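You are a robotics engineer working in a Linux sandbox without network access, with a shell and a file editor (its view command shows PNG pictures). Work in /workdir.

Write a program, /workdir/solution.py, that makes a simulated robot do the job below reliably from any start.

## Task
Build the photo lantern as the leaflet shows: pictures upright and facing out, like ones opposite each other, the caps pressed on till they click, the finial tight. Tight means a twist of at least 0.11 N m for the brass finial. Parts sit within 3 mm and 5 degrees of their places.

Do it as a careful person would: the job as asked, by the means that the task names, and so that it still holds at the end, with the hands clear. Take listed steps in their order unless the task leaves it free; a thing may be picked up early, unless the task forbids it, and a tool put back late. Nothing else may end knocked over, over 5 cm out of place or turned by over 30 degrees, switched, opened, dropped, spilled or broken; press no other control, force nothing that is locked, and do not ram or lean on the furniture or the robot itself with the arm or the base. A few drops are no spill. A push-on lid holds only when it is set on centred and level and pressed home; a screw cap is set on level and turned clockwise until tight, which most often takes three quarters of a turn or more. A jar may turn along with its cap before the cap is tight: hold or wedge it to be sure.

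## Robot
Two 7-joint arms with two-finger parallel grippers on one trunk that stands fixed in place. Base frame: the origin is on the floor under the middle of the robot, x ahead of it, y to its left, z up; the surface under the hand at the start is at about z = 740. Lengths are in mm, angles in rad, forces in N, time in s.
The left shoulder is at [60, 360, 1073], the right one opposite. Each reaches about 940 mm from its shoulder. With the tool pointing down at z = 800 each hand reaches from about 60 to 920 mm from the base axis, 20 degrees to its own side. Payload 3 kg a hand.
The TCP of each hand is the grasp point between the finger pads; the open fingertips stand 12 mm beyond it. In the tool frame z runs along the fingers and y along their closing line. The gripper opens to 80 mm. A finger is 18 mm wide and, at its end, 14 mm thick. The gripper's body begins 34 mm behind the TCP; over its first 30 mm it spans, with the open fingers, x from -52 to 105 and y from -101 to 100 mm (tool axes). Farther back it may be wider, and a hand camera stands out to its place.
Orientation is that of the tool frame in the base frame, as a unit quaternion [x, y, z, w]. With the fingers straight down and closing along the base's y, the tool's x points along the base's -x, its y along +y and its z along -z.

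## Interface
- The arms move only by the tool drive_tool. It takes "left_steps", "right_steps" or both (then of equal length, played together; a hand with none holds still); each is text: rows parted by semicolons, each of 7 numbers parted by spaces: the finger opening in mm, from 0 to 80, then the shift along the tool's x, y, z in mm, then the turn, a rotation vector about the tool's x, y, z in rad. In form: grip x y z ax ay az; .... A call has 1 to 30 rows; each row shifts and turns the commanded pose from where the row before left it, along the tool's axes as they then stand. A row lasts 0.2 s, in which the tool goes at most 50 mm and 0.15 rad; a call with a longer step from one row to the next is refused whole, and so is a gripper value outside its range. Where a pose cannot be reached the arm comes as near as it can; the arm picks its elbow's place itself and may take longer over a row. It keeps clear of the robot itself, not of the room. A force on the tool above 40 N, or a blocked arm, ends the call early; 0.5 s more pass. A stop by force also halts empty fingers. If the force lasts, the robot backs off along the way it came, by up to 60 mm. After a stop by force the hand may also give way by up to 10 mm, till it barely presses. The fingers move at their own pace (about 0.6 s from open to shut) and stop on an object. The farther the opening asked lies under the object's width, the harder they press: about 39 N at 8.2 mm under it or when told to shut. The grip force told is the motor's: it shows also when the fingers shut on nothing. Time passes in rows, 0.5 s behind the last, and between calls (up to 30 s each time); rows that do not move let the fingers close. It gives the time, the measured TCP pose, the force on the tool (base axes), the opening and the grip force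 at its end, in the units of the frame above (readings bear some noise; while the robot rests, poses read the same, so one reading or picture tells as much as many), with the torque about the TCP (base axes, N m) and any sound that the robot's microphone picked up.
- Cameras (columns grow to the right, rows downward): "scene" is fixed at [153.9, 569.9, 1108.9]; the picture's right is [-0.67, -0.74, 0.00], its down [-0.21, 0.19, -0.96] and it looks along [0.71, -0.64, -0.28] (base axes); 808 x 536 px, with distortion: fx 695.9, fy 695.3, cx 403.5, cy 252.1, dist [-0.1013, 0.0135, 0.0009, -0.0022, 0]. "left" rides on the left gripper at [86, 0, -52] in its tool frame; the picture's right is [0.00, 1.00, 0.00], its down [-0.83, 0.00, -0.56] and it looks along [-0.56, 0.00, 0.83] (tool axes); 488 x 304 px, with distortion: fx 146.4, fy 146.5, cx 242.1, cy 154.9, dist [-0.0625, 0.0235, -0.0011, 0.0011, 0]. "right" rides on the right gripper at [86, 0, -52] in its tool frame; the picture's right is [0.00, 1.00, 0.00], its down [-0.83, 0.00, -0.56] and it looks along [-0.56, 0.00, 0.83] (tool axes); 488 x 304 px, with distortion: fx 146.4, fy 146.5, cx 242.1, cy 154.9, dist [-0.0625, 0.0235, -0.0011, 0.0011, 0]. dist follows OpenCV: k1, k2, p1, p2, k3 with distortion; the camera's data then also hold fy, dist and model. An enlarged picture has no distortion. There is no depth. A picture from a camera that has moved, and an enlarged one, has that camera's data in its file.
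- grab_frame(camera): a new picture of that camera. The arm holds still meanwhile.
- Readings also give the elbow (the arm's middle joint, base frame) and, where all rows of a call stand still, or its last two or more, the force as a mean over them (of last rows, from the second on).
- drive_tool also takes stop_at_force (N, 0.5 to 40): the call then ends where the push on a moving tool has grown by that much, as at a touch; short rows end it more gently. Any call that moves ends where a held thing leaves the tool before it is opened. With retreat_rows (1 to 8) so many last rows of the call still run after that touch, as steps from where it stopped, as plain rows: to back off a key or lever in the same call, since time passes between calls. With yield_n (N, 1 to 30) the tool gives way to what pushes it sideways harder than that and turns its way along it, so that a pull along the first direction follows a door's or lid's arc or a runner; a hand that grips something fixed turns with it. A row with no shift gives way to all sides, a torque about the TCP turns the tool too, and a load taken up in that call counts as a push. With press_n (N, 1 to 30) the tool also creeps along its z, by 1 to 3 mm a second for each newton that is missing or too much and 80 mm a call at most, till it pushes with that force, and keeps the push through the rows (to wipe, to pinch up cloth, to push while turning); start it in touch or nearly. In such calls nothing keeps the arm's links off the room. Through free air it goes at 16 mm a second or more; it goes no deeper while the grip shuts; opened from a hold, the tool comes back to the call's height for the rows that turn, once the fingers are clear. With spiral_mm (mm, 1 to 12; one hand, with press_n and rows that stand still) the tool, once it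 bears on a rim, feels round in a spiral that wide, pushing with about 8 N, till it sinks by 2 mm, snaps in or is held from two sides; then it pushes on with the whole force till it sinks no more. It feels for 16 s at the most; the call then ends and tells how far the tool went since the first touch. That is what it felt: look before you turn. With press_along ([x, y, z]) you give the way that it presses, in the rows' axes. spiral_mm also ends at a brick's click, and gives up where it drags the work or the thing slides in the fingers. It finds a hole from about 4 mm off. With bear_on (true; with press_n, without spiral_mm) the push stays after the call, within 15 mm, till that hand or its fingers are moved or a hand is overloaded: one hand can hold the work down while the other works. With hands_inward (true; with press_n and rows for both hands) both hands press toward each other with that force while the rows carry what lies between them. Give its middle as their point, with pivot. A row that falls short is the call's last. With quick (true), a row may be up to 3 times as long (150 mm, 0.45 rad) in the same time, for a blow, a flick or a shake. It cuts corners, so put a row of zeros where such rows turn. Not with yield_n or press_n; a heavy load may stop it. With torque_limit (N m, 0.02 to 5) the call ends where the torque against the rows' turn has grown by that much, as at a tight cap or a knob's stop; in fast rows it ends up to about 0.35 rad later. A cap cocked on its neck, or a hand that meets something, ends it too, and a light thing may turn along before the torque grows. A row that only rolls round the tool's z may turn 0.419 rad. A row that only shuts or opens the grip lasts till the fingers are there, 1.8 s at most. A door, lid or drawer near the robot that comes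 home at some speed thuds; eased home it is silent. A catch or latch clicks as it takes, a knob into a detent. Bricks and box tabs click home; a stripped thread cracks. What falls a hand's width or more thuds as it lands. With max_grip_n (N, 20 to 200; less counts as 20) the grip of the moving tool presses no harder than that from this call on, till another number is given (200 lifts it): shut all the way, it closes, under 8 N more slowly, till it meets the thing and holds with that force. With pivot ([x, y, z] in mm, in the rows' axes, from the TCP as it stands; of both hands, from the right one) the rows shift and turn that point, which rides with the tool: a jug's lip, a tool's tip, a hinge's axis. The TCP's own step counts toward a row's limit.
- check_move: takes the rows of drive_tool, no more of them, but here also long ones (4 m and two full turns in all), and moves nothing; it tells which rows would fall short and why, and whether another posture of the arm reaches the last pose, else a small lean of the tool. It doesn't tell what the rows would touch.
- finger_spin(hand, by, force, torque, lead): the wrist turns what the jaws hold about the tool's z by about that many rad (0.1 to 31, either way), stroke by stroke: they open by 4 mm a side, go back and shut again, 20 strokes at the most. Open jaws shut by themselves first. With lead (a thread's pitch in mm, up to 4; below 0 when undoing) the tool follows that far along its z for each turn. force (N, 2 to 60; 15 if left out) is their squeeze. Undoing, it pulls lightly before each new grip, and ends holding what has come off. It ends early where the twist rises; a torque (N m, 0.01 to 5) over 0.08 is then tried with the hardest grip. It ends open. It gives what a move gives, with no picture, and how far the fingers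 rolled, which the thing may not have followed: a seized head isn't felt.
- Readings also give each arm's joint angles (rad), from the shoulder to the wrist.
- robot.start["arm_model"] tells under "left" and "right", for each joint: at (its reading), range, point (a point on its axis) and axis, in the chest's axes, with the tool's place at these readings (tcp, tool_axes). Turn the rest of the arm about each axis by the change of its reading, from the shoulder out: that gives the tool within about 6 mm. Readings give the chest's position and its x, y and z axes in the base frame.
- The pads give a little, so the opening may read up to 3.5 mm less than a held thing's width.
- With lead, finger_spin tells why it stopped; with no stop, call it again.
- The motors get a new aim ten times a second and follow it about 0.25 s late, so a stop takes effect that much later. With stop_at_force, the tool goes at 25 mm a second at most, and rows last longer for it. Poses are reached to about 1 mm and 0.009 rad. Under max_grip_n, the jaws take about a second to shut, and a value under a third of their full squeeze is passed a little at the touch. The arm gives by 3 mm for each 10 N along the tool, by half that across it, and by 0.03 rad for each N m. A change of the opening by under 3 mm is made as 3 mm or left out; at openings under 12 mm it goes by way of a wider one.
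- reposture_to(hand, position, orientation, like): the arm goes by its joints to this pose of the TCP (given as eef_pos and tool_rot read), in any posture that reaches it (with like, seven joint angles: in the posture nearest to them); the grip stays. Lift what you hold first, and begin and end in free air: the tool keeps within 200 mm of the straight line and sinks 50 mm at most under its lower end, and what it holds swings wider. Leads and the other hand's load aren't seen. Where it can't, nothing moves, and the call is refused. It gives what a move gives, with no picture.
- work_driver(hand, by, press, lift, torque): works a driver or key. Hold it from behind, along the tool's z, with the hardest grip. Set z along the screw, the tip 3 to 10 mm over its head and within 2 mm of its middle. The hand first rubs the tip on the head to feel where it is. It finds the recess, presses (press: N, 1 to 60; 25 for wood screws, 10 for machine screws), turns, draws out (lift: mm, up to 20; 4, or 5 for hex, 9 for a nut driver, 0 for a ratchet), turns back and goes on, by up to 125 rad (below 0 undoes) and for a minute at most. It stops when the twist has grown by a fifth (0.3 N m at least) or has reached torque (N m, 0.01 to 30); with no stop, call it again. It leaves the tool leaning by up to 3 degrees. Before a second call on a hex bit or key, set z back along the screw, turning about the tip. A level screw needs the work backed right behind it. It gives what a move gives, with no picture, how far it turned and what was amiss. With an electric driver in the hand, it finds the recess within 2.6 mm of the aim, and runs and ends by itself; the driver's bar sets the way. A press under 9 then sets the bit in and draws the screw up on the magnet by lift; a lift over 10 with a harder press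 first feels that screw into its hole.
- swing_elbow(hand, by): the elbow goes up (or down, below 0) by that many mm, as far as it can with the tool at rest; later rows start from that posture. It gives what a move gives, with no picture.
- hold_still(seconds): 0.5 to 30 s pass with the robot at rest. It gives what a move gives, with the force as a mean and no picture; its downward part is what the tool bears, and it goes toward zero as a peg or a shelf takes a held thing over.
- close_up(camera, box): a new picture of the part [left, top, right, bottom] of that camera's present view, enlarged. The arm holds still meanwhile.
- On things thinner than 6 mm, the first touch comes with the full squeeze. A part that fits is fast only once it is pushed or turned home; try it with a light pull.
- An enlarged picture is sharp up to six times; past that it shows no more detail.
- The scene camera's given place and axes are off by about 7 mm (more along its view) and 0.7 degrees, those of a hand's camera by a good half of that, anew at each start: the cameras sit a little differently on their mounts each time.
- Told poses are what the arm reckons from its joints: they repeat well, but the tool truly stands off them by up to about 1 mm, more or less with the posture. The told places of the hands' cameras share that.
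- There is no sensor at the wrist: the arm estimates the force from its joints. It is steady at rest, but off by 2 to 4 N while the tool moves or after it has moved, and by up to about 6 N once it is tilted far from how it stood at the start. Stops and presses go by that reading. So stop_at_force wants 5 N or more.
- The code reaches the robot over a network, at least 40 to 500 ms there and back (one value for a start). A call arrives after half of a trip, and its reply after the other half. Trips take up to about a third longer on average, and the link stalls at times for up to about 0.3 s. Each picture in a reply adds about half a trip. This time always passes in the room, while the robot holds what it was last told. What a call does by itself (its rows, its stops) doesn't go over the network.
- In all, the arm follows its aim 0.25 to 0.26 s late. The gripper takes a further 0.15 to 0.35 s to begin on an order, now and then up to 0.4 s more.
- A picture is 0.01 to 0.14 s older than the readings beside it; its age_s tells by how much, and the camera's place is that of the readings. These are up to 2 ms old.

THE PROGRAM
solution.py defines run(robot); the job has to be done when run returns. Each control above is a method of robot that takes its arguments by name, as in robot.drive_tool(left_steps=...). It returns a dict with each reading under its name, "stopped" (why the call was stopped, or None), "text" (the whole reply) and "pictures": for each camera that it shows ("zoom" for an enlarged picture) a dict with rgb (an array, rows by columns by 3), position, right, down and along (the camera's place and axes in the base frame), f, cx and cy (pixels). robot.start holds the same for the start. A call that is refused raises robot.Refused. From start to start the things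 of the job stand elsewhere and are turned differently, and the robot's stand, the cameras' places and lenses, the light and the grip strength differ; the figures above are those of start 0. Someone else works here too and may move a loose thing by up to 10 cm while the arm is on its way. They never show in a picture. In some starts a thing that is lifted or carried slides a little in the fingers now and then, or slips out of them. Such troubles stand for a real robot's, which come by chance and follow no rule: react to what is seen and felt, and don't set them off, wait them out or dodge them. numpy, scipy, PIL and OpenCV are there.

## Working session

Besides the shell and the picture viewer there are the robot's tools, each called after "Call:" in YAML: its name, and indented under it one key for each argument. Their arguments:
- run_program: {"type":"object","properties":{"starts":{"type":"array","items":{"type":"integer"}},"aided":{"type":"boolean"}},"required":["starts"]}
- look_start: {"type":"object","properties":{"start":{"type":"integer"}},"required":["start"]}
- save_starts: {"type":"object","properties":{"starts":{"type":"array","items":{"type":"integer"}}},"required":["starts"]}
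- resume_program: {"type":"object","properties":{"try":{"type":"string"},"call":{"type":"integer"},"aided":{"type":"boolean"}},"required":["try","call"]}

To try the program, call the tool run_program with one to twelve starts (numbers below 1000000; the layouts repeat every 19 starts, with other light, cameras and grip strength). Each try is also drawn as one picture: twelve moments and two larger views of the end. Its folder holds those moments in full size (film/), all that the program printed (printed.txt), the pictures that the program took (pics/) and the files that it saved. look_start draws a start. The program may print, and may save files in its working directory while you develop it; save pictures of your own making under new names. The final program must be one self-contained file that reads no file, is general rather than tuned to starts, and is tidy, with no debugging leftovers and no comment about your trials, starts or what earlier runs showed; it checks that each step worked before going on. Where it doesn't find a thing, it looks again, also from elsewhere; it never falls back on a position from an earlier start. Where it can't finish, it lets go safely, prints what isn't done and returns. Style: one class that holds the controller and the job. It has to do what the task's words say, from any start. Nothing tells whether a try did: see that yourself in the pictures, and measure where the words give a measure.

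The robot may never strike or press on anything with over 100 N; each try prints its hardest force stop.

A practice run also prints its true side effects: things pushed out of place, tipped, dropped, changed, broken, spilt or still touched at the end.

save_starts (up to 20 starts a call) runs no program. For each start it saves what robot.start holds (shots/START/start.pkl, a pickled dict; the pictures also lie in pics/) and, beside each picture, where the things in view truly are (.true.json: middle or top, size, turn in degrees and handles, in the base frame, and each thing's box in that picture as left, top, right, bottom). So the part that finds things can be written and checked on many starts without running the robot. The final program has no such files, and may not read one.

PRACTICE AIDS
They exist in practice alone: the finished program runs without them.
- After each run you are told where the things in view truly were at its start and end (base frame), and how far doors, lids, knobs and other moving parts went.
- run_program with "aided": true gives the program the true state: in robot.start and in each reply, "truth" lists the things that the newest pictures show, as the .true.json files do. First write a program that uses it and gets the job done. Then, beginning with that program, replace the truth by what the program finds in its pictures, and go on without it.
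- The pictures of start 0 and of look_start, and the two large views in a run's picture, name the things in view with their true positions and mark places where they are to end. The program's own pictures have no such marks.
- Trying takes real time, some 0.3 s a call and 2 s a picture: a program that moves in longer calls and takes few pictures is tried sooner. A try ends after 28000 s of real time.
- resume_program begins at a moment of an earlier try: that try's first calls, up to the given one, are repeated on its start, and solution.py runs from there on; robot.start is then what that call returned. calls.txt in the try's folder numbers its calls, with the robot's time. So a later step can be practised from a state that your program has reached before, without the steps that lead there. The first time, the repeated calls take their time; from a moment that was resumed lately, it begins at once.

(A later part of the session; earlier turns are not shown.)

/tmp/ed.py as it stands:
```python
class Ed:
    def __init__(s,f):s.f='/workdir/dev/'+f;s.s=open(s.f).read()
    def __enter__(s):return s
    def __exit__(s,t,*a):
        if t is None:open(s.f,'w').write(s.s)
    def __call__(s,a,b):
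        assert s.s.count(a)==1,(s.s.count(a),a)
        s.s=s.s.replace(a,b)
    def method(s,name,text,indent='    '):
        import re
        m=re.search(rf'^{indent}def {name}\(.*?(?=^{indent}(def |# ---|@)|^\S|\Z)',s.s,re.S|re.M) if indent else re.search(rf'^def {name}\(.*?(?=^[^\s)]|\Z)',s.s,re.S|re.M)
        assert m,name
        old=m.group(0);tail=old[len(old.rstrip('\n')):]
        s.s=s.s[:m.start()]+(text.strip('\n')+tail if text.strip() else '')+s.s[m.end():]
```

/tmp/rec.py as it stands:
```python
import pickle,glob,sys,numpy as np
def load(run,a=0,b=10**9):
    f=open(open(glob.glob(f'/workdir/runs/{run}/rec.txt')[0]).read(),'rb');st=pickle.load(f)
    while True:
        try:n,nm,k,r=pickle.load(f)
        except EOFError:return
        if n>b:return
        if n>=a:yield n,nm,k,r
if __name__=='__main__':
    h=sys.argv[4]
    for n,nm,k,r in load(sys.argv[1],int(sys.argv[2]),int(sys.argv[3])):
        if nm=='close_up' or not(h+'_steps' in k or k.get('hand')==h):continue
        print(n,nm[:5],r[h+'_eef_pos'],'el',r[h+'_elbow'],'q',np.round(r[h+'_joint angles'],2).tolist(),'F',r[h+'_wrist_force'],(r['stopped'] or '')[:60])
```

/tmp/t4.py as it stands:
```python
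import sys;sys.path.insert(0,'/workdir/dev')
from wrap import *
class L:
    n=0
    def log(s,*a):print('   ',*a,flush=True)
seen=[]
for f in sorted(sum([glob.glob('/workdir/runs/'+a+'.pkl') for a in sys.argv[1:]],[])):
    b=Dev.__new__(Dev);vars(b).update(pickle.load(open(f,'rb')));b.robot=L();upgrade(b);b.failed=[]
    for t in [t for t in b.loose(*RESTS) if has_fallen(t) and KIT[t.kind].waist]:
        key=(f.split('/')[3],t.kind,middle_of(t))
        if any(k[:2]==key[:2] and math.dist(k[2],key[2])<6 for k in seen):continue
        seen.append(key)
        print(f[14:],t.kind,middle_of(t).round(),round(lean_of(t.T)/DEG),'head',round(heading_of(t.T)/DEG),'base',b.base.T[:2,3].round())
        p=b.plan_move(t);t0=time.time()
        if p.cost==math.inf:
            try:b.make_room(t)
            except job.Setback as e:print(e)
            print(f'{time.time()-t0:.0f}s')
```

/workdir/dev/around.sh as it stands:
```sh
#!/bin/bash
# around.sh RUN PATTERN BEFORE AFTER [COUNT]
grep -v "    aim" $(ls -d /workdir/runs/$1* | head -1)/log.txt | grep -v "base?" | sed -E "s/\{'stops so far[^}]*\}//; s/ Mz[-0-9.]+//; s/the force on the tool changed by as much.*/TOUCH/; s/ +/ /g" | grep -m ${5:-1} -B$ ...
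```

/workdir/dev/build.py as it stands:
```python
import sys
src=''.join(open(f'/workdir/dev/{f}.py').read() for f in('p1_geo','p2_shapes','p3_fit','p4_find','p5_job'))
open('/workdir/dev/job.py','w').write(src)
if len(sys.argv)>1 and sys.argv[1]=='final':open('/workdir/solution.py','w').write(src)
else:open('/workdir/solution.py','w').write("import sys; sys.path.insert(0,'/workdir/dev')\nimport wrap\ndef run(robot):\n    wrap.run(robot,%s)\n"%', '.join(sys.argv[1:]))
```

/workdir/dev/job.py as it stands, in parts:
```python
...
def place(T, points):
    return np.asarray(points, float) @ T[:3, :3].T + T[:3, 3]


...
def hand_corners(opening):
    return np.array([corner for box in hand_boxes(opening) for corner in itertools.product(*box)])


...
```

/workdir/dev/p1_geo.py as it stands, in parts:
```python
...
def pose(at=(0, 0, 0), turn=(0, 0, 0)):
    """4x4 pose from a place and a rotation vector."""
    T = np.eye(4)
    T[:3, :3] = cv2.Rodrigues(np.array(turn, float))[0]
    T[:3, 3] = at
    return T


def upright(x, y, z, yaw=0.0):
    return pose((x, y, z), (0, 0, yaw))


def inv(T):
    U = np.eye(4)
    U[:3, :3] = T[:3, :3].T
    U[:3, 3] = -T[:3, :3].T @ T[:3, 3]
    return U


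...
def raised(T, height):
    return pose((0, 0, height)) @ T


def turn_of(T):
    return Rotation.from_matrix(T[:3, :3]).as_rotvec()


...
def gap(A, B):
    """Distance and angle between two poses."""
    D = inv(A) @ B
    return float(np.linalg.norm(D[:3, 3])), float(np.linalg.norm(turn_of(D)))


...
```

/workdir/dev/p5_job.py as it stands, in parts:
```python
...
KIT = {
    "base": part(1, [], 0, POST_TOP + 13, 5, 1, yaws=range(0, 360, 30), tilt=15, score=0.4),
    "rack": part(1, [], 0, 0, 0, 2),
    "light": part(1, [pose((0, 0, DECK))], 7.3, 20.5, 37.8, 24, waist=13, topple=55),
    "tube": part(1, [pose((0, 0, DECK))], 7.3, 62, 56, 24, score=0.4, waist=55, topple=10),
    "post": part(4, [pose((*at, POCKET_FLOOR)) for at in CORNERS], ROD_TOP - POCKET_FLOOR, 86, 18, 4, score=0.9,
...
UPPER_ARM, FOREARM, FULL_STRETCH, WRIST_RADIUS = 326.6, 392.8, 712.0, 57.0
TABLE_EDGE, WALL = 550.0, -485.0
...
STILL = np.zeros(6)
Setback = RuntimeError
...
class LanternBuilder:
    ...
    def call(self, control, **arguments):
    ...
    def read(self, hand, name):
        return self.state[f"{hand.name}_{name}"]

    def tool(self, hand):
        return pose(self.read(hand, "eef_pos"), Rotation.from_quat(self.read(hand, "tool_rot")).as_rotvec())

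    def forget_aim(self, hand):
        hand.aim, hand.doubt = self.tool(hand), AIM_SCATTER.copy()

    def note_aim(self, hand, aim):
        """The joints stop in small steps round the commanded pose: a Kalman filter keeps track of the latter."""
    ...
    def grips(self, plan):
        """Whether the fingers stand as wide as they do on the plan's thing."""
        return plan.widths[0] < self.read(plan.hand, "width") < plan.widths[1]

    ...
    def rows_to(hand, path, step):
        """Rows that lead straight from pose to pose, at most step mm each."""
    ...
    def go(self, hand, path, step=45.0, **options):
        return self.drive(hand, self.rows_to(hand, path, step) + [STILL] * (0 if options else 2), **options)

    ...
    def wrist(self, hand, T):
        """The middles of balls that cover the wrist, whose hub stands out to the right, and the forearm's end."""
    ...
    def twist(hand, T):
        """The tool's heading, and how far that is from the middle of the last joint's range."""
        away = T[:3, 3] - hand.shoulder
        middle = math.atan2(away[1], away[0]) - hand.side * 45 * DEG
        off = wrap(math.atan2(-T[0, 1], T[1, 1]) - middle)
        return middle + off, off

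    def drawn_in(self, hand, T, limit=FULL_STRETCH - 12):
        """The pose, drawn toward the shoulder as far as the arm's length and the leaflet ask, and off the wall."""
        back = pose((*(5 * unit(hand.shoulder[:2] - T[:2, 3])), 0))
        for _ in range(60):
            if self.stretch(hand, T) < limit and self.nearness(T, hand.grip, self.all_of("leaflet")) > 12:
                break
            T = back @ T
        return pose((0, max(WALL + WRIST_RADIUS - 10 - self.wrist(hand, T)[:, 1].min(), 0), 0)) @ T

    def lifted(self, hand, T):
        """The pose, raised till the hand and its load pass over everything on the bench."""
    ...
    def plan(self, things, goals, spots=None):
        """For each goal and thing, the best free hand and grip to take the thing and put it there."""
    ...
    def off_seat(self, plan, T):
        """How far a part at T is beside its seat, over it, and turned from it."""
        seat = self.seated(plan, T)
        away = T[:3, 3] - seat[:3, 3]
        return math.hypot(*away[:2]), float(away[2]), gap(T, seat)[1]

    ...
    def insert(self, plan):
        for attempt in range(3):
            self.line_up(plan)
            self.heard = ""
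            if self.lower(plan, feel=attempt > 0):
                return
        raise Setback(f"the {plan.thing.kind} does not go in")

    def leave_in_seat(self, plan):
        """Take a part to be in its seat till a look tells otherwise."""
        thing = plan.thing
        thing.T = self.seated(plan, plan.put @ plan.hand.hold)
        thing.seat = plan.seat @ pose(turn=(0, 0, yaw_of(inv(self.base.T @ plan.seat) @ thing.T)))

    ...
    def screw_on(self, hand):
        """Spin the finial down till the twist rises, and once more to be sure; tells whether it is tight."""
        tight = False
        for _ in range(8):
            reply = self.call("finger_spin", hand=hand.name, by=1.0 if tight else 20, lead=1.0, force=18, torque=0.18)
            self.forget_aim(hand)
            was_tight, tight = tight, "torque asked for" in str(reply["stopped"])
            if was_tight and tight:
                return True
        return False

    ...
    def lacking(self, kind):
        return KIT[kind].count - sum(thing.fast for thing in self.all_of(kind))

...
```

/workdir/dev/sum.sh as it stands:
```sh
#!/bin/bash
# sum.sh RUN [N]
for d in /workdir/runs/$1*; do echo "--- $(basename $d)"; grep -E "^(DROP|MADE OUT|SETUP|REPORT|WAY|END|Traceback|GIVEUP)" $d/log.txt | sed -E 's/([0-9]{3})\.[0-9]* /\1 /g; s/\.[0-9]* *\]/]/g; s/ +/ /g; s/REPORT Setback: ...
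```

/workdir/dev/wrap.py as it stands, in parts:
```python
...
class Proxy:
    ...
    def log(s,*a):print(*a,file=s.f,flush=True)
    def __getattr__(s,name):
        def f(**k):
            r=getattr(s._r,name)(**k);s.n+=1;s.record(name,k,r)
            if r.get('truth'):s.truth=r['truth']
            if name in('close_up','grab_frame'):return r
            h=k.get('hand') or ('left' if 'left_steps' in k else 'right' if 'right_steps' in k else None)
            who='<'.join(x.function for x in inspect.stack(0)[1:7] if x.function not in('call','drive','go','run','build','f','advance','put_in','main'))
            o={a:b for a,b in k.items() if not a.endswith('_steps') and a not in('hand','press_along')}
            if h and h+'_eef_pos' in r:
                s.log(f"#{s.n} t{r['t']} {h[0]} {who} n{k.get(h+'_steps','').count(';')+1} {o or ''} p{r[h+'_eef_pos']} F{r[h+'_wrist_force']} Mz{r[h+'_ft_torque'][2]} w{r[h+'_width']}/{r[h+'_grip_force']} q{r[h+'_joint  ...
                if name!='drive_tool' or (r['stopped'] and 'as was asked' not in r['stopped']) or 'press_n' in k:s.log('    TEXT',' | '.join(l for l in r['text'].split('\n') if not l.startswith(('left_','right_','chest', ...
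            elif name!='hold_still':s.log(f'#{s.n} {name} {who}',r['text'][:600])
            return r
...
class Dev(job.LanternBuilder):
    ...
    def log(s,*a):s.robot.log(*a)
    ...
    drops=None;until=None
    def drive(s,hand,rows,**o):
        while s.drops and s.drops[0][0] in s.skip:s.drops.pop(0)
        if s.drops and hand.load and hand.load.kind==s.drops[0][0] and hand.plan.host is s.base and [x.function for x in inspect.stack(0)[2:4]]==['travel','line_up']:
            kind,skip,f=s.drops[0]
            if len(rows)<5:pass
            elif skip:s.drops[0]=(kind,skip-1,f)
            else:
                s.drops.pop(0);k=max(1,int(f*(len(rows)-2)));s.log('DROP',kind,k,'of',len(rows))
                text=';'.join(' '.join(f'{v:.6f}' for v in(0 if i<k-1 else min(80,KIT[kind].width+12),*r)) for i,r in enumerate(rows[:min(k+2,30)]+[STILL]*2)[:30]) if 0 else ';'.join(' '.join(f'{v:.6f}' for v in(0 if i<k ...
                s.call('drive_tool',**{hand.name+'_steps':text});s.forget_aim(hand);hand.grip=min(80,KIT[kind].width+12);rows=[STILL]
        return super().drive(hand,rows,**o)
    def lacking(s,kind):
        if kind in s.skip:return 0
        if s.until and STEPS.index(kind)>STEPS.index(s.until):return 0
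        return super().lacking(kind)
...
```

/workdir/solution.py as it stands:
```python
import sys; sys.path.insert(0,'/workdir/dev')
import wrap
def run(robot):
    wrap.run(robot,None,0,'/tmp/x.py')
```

```bash
cd /workdir/dev; cat > /tmp/e1.py <<'E'
import sys;sys.path.insert(0,'/tmp')
from ed import Ed
with Ed('p1_geo.py') as e:
    e("from scipy.optimize import linear_sum_assignment","from scipy.optimize import least_squares, linear_sum_assignment")
with Ed('p5_job.py') as e:
    e("""         rest=2.3, waist=None, topple=5, skew=90):""","""         rest=2.3, waist=None, topple=5, skew=90, squeeze=FIRM):""")
    e("""def part(count,""","""GENTLE, FIRM = 20, 200


def part(count,""")
    e("waist=13, topple=55)","waist=13, topple=55, squeeze=GENTLE)")
    e("waist=55, topple=10)","waist=55, topple=10, squeeze=GENTLE)")
    e.method('drive','''
    def move(self, hand, control, **arguments):
        """A call that moves a hand; gives why it was stopped, or None."""
        reply = self.call(control, **arguments)
        stopped = reply["stopped"] or ("the arm touched something" if " leant on " in reply["text"] else None)
        if stopped:
            self.forget_aim(hand)
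        if hand.load and not self.grips(hand.plan):
            hand.load, hand.plan.thing.doubtful = None, True
            if hand.plan.host is self.base and self.off_seat(hand.plan, hand.plan.thing.T)[0] < 40:
                self.leave_in_seat(hand.plan)
            raise Setback(f"the {hand.plan.thing.kind} has slipped out")
        return stopped

    def drive(self, hand, rows, **options):
        """Play rows; gives why they were stopped, or None."""
        for first in range(0, len(rows), 30):
            some = rows[first:first + 30]
            text = ";".join(" ".join(f"{v:.6f}" for v in (hand.grip, *row)) for row in some)
            stopped = self.move(hand, "drive_tool", **{hand.name + "_steps": text}, **options)
            if stopped:
                return stopped
            if "press_n" in options:
                self.forget_aim(hand)
            elif np.any(some):
                self.note_aim(hand, functools.reduce(np.matmul, [pose(row[:3], row[3:]) for row in some], hand.aim))
        return None
''')
    e("    def move(self, hand, control, **arguments):","    def move(self, hand, control, /, **arguments):")
    e.method('set_grip','''
    def set_grip(self, hand, opening, squeeze=FIRM):
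        hand.grip = min(80.0, opening)
        self.drive(hand, [STILL] * 2, max_grip_n=squeeze)
''')
    e("self.set_grip(plan.hand, 0)\n        if not self.grips","self.set_grip(plan.hand, 0, GENTLE if plan.edgewise else KIT[plan.thing.kind].squeeze)\n        if not self.grips")
    e.method('raise_elbow','''
    def posture(self, hand, T):
        """The joint angles that give a tool pose with the elbow up and the forearm rolled no more than need be."""
        def miss(angles):
            U = pose(model["tcp"], Rotation.from_matrix(np.transpose(model["tool_axes"])).as_rotvec())
            for point, axis, turn in list(zip(model["point"], model["axis"], angles - model["at"]))[::-1]:
                U = pose(point, np.multiply(axis, turn)) @ pose(np.negative(point)) @ U
            return np.r_[U[:3, 3] + chest - T[:3, 3], 300 * turn_of(inv(U) @ T), 20 * angles[2], 3 * angles[4]]

        model, chest = self.robot.start["arm_model"][hand.name], self.robot.start["chest position"]
        heading = math.atan2(*(T[:3, 3] - hand.shoulder)[1::-1])
        limits = np.transpose(model["range"]) + [[0.05], [-0.05]]
        rough = (-hand.side * heading, 0.5, 0, 1.7, 0, 1.0, hand.side * (self.twist(hand, T)[0] - heading))
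        return least_squares(miss, np.clip(rough, *limits), bounds=limits, xtol=1e-3).x

    def swing_to(self, hand, T):
        """Go to a pose by the joints, so that the elbow does not drift toward the wall."""
        stopped = self.move(hand, "reposture_to", hand=hand.name, position=T[:3, 3].tolist(),
                            orientation=Rotation.from_matrix(T[:3, :3]).as_quat().tolist(),
                            like=self.posture(hand, T).tolist())
        if stopped:
            raise Setback(f"stopped on the way: {stopped}")
        self.note_aim(hand, T)
''')
    e.method('travel','''
    def travel(self, hand, goal):
        """Up, and across to just over goal, turning the way that the last joint allows."""
        ends = [self.lifted(hand, T) for T in (hand.aim, goal)]
        if gap(hand.aim, ends[0])[0] > 1 and self.go(hand, [self.drawn_in(hand, ends[0], FULL_STRETCH)]):
            raise Setback("the hand does not get up")
        if abs(self.read(hand, "width") - hand.grip) > 2 and not hand.load:
            self.set_grip(hand, hand.grip)
        yaws = [self.twist(hand, T)[0] for T in ends]
        first, last = (pose(turn=(0, 0, -yaw))[:3, :3] @ T[:3, :3] for yaw, T in zip(yaws, ends))
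        swing = Rotation.from_matrix(first.T @ last).as_rotvec()
        sweep = abs(yaws[1] - yaws[0]) * max(np.linalg.norm(T[:2, 2]) for T in ends) + np.linalg.norm(swing)
        n = 1 + int(max(gap(*ends)[0] / 180, sweep / 0.45))
        for s in np.arange(1, n) / n:
            T = upright(*(ends[0][:3, 3] * (1 - s) + ends[1][:3, 3] * s), yaws[0] * (1 - s) + yaws[1] * s)
            T[:3, :3] = T[:3, :3] @ first @ pose(turn=swing * s)[:3, :3]
            self.swing_to(hand, self.drawn_in(hand, self.lifted(hand, T)))
        self.swing_to(hand, self.drawn_in(hand, ends[1], FULL_STRETCH - 3))
''')
    e("""        if stopped or gap(self.tool(hand), goal)[0] > (7 if plan.edgewise else 4):""","""        if stopped or gap(self.tool(hand), goal)[0] > 4 and not plan.edgewise:""")
    e("""[raised(goal, max(over, 12))], 30)""","""[raised(goal, max(over, 12))], 30, stop_at_force=15)""")
E
python3 /tmp/e1.py; grep -n "FULL_STRETCH" p5_job.py; grep -n "def note_aim" -A3 wrap.py
```

```text
42:UPPER_ARM, FOREARM, FULL_STRETCH, WRIST_RADIUS = 326.6, 392.8, 712.0, 57.0
248:    def drawn_in(self, hand, T, limit=FULL_STRETCH - 12):
292:        if gap(hand.aim, ends[0])[0] > 1 and self.go(hand, [self.drawn_in(hand, ends[0], FULL_STRETCH)]):
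305:        self.swing_to(hand, self.drawn_in(hand, ends[1], FULL_STRETCH - 3))
717:        if stretch > FULL_STRETCH or twist > 152 or T[2, 2] > -0.45:
73:    def note_aim(s,hand,aim):
74-        T=s.tool(hand);super().note_aim(hand,aim);s.log('    aim',np.round(T[:3,3]-aim[:3,3],1),np.rint(turn_of(T@inv(aim))*1e3),f'{hand.doubt[0,0]**.5:.2f}')
75-    def off_seat(s,plan,T):
76-        r=super().off_seat(plan,T);w=inspect.stack(0)[1].function
```

```bash
cd /workdir/dev; cat > /tmp/e2.py <<'E'
import sys,re;sys.path.insert(0,'/tmp')
from ed import Ed
with Ed('p5_job.py') as e:
    e("n = 1 + int(max(gap(*ends)[0] / 180, sweep / 0.45))","n = 1 + int(max(gap(*ends)[0] / 180, sweep / 0.45, abs(yaws[1] - yaws[0])))")
    e("""        return pose((0, max(WALL + WRIST_RADIUS - 10 - self.wrist(hand, T)[:, 1].min(), 0), 0)) @ T""",
"""        rightmost = min(self.wrist(hand, T)[:, 1].min() + 10 - WRIST_RADIUS,
                        place(T, hand_corners(hand.grip))[:, 1].min() - 15)
        return pose((0, max(WALL - rightmost, 0), 0)) @ T""")
s=open('wrap.py').read()
a=s.index("    def drive(s,hand,rows,**o):");b=s.index("    def lacking(s,kind):")
s=s[:a]+'''    def travel(s,hand,goal):
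        while s.drops and s.drops[0][0] in s.skip:s.drops.pop(0)
        if s.drops and hand.load and hand.load.kind==s.drops[0][0] and hand.plan.host is s.base and inspect.stack(0)[1].function=='line_up' and gap(hand.aim,goal)[0]>60:
            kind,skip,d=s.drops[0]
            if skip:s.drops[0]=(kind,skip-1,d)
            else:
                s.drops.pop(0);A,B=(s.lifted(hand,T) for T in(hand.aim,goal));A=s.drawn_in(hand,A);ys=[s.twist(hand,T)[0] for T in(A,B)]
                n=1+int(gap(A,B)[0]/30);path=[A]
                for f in np.arange(1,n+1)/n:
                    T=upright(0,0,0,(ys[1]-ys[0])*f*min(1,.14*n/(abs(ys[1]-ys[0])+1e-6)))@A;T[:3,3]=A[:3,3]*(1-f)+B[:3,3]*f;path.append(s.drawn_in(hand,s.lifted(hand,T)))
                rows=s.rows_to(hand,path,32);L=np.cumsum([np.linalg.norm(r[:3]) for r in rows]);k=min(int(np.searchsorted(L,d if d>1 else d*L[-1])),len(rows)-1,25);s.log('DROP',kind,k,'of',len(rows))
                w=min(80,KIT[kind].width+12);text=';'.join(' '.join(f'{v:.6f}' for v in(0 if i<k-1 else w,*r)) for i,r in enumerate((rows[:k+2]+[STILL]*2)[:30]))
                s.call('drive_tool',**{hand.name+'_steps':text});s.forget_aim(hand);hand.grip=w;s.drive(hand,[STILL])
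        return super().travel(hand,goal)
'''+s[b:]
s=s.replace("if name!='drive_tool' or (r['stopped']","if name not in('drive_tool','reposture_to') or (r['stopped']")
s=s.replace("if a not in('hand','press_along')","if a not in('hand','press_along','position','orientation','like')").replace("not in('hand','press_along')}","not in('hand','press_along','position','orientation','like')}")
s=s.replace("not in('call','drive','go',","not in('call','move','drive','go',").replace("inspect.stack(0)[1:7]","inspect.stack(0)[1:9]")
open('wrap.py','w').write(s)
E
python3 /tmp/e2.py; grep -n "position" wrap.py | cut -c1-150; python3 build.py
```

```text
29:            o={a:b for a,b in k.items() if not a.endswith('_steps') and a not in('hand','press_along','position','orientation','like')}
```

Call:
run_program:
  starts: [130,131]

```text
start 130: the program ran to its end; ended at 1009 s after 868 calls; force stops 0; side effects: none; picture: runs/045_start130/film.png
truly, at the start (base frame, mm): lantern base middle [759.0, -2.0, 804.0], turned -94.0 degrees; battery tea light middle [626.0, 158.0, 760.0], turned 173.0 degrees; diffuser tube middle [627.0, 291.0, 775.0], turned -168.0 degrees; top frame middle [671.0, -270.0, 752.0], turned -89.0 degrees; lantern roof middle [754.0, -137.0, 766.0], turned -87.0 degrees; corner post middle [884.0, -129.0, 798.0], turned -103.0 degrees; dog picture pane middle [807.0, 310.0, 791.0], turned -119.0 degrees; corner post middle [872.0, -183.0, 798.0], turned -103.0 degrees; hills picture pane middle [752.0, 212.0, 791.0], turned -119.0 degrees; corner post middle [859.0, -238.0, 798.0], turned -103.0 degrees; dog picture pane middle [830.0, 168.0, 791.0], turned -119.0 degrees; corner post middle [846.0, -292.0, 798.0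], turned -103.0 degrees; hills picture pane middle [885.0, 266.0, 791.0], turned -119.0 degrees; push cap middle [661.0, 10.0, 747.0], turned 167.0 degrees; push cap middle [603.0, 43.0, 747.0], turned -175.0 degrees; push cap middle [643.0, 89.0, 747.0], turned 168.0 degrees
truly, at the end (base frame, mm): lantern base middle [759.0, -2.0, 804.0], turned -94.0 degrees; battery tea light middle [760.0, -3.0, 784.0], turned -146.0 degrees; diffuser tube middle [760.0, -3.0, 799.0], turned -127.0 degrees; top frame middle [759.0, -3.0, 855.0], turned -95.0 degrees; lantern roof middle [759.0, -2.0, 878.0], turned -95.0 degrees; corner post middle [807.0, 40.0, 805.0], turned -93.0 degrees; dog picture pane middle [714.0, 1.0, 807.0], turned -94.0 degrees; corner post middle [802.0, -50.0, 805.0], turned -4.0 degrees; hills picture pane middle [756.0, -48.0, 807.0], turned -4.0 degrees; corner post middle [717.0, 45.0, 805.0], turned -3.0 degrees; dog picture pane middle [804.0, -5.0, 807.0], turned 86.0 degrees; corner post middle [711.0, -44.0, 805.0], turned -4.0 degrees; hills picture pane middle [763.0, 43.0, 807.0], turned 176.0 degrees; push cap middle [801.0, -50.0, 867.0], turned -100.0 degrees; push cap middle [711.0, -44.0, 867.0], turned 152.0 degrees; push cap middle [717.0, 45.0, 867.0], turned -165.0 degrees
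The lantern is built.

start 131: the program ran to its end; ended at 1587 s after 988 calls; force stops 0; side effects: none; picture: runs/045_start131/film.png
truly, at the start (base frame, mm): lantern base middle [709.0, 45.0, 804.0], turned -96.0 degrees; battery tea light middle [644.0, 169.0, 760.0], turned 169.0 degrees; diffuser tube middle [666.0, 268.0, 775.0], turned -170.0 degrees; top frame middle [701.0, -263.0, 752.0], turned -86.0 degrees; lantern roof middle [732.0, -120.0, 766.0], turned -91.0 degrees; corner post middle [839.0, -171.0, 798.0], turned -88.0 degrees; dog picture pane middle [782.0, 308.0, 791.0], turned -80.0 degrees; corner post middle [840.0, -227.0, 798.0], turned -88.0 degrees; hills picture pane middle [802.0, 198.0, 791.0], turned -80.0 degrees; corner post middle [842.0, -283.0, 798.0], turned -88.0 degrees; dog picture pane middle [891.0, 214.0, 791.0], turned -80.0 degrees; corner post middle [844.0, -339.0, 798.0], turned -88.0 degrees; hills picture pane middle [871.0, 324.0, 791.0], turned -80.0 degrees; push cap middle [723.0, 148.0, 747.0], turned -162.0 degrees; push cap middle [576.0, 73.0, 747.0], turned -174.0 degrees; push cap middle [610.0, 72.0, 747.0], turned 163.0 degrees
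truly, at the end (base frame, mm): lantern base middle [709.0, 45.0, 804.0], turned -96.0 degrees; battery tea light middle [709.0, 45.0, 784.0], turned 133.0 degrees; diffuser tube middle [710.0, 44.0, 799.0], turned 169.0 degrees; top frame middle [709.0, 45.0, 855.0], turned -97.0 degrees; lantern roof middle [709.0, 45.0, 878.0], turned -97.0 degrees; corner post middle [759.0, 86.0, 805.0], turned -96.0 degrees; dog picture pane middle [754.0, 40.0, 807.0], turned 84.0 degrees; corner post middle [750.0, -5.0, 805.0], turned -5.0 degrees; hills picture pane middle [714.0, 90.0, 807.0], turned 174.0 degrees; corner post middle [670.0, 95.0, 805.0], turned -6.0 degrees; dog picture pane middle [665.0, 49.0, 807.0], turned -96.0 degrees; corner post middle [660.0, 5.0, 805.0], turned -6.0 degrees; hills picture pane middle [705.0, 0.0, 807.0], turned -6.0 degrees; push cap middle [669.0, 95.0, 867.0], turned -126.0 degrees; push cap middle [749.0, -4.0, 867.0], turned -134.0 degrees; push cap middle [759.0, 85.0, 867.0], turned 111.0 degrees
Setback: the finial is not where it was.
Setback: the finial is not fast.
The lantern is built.
```

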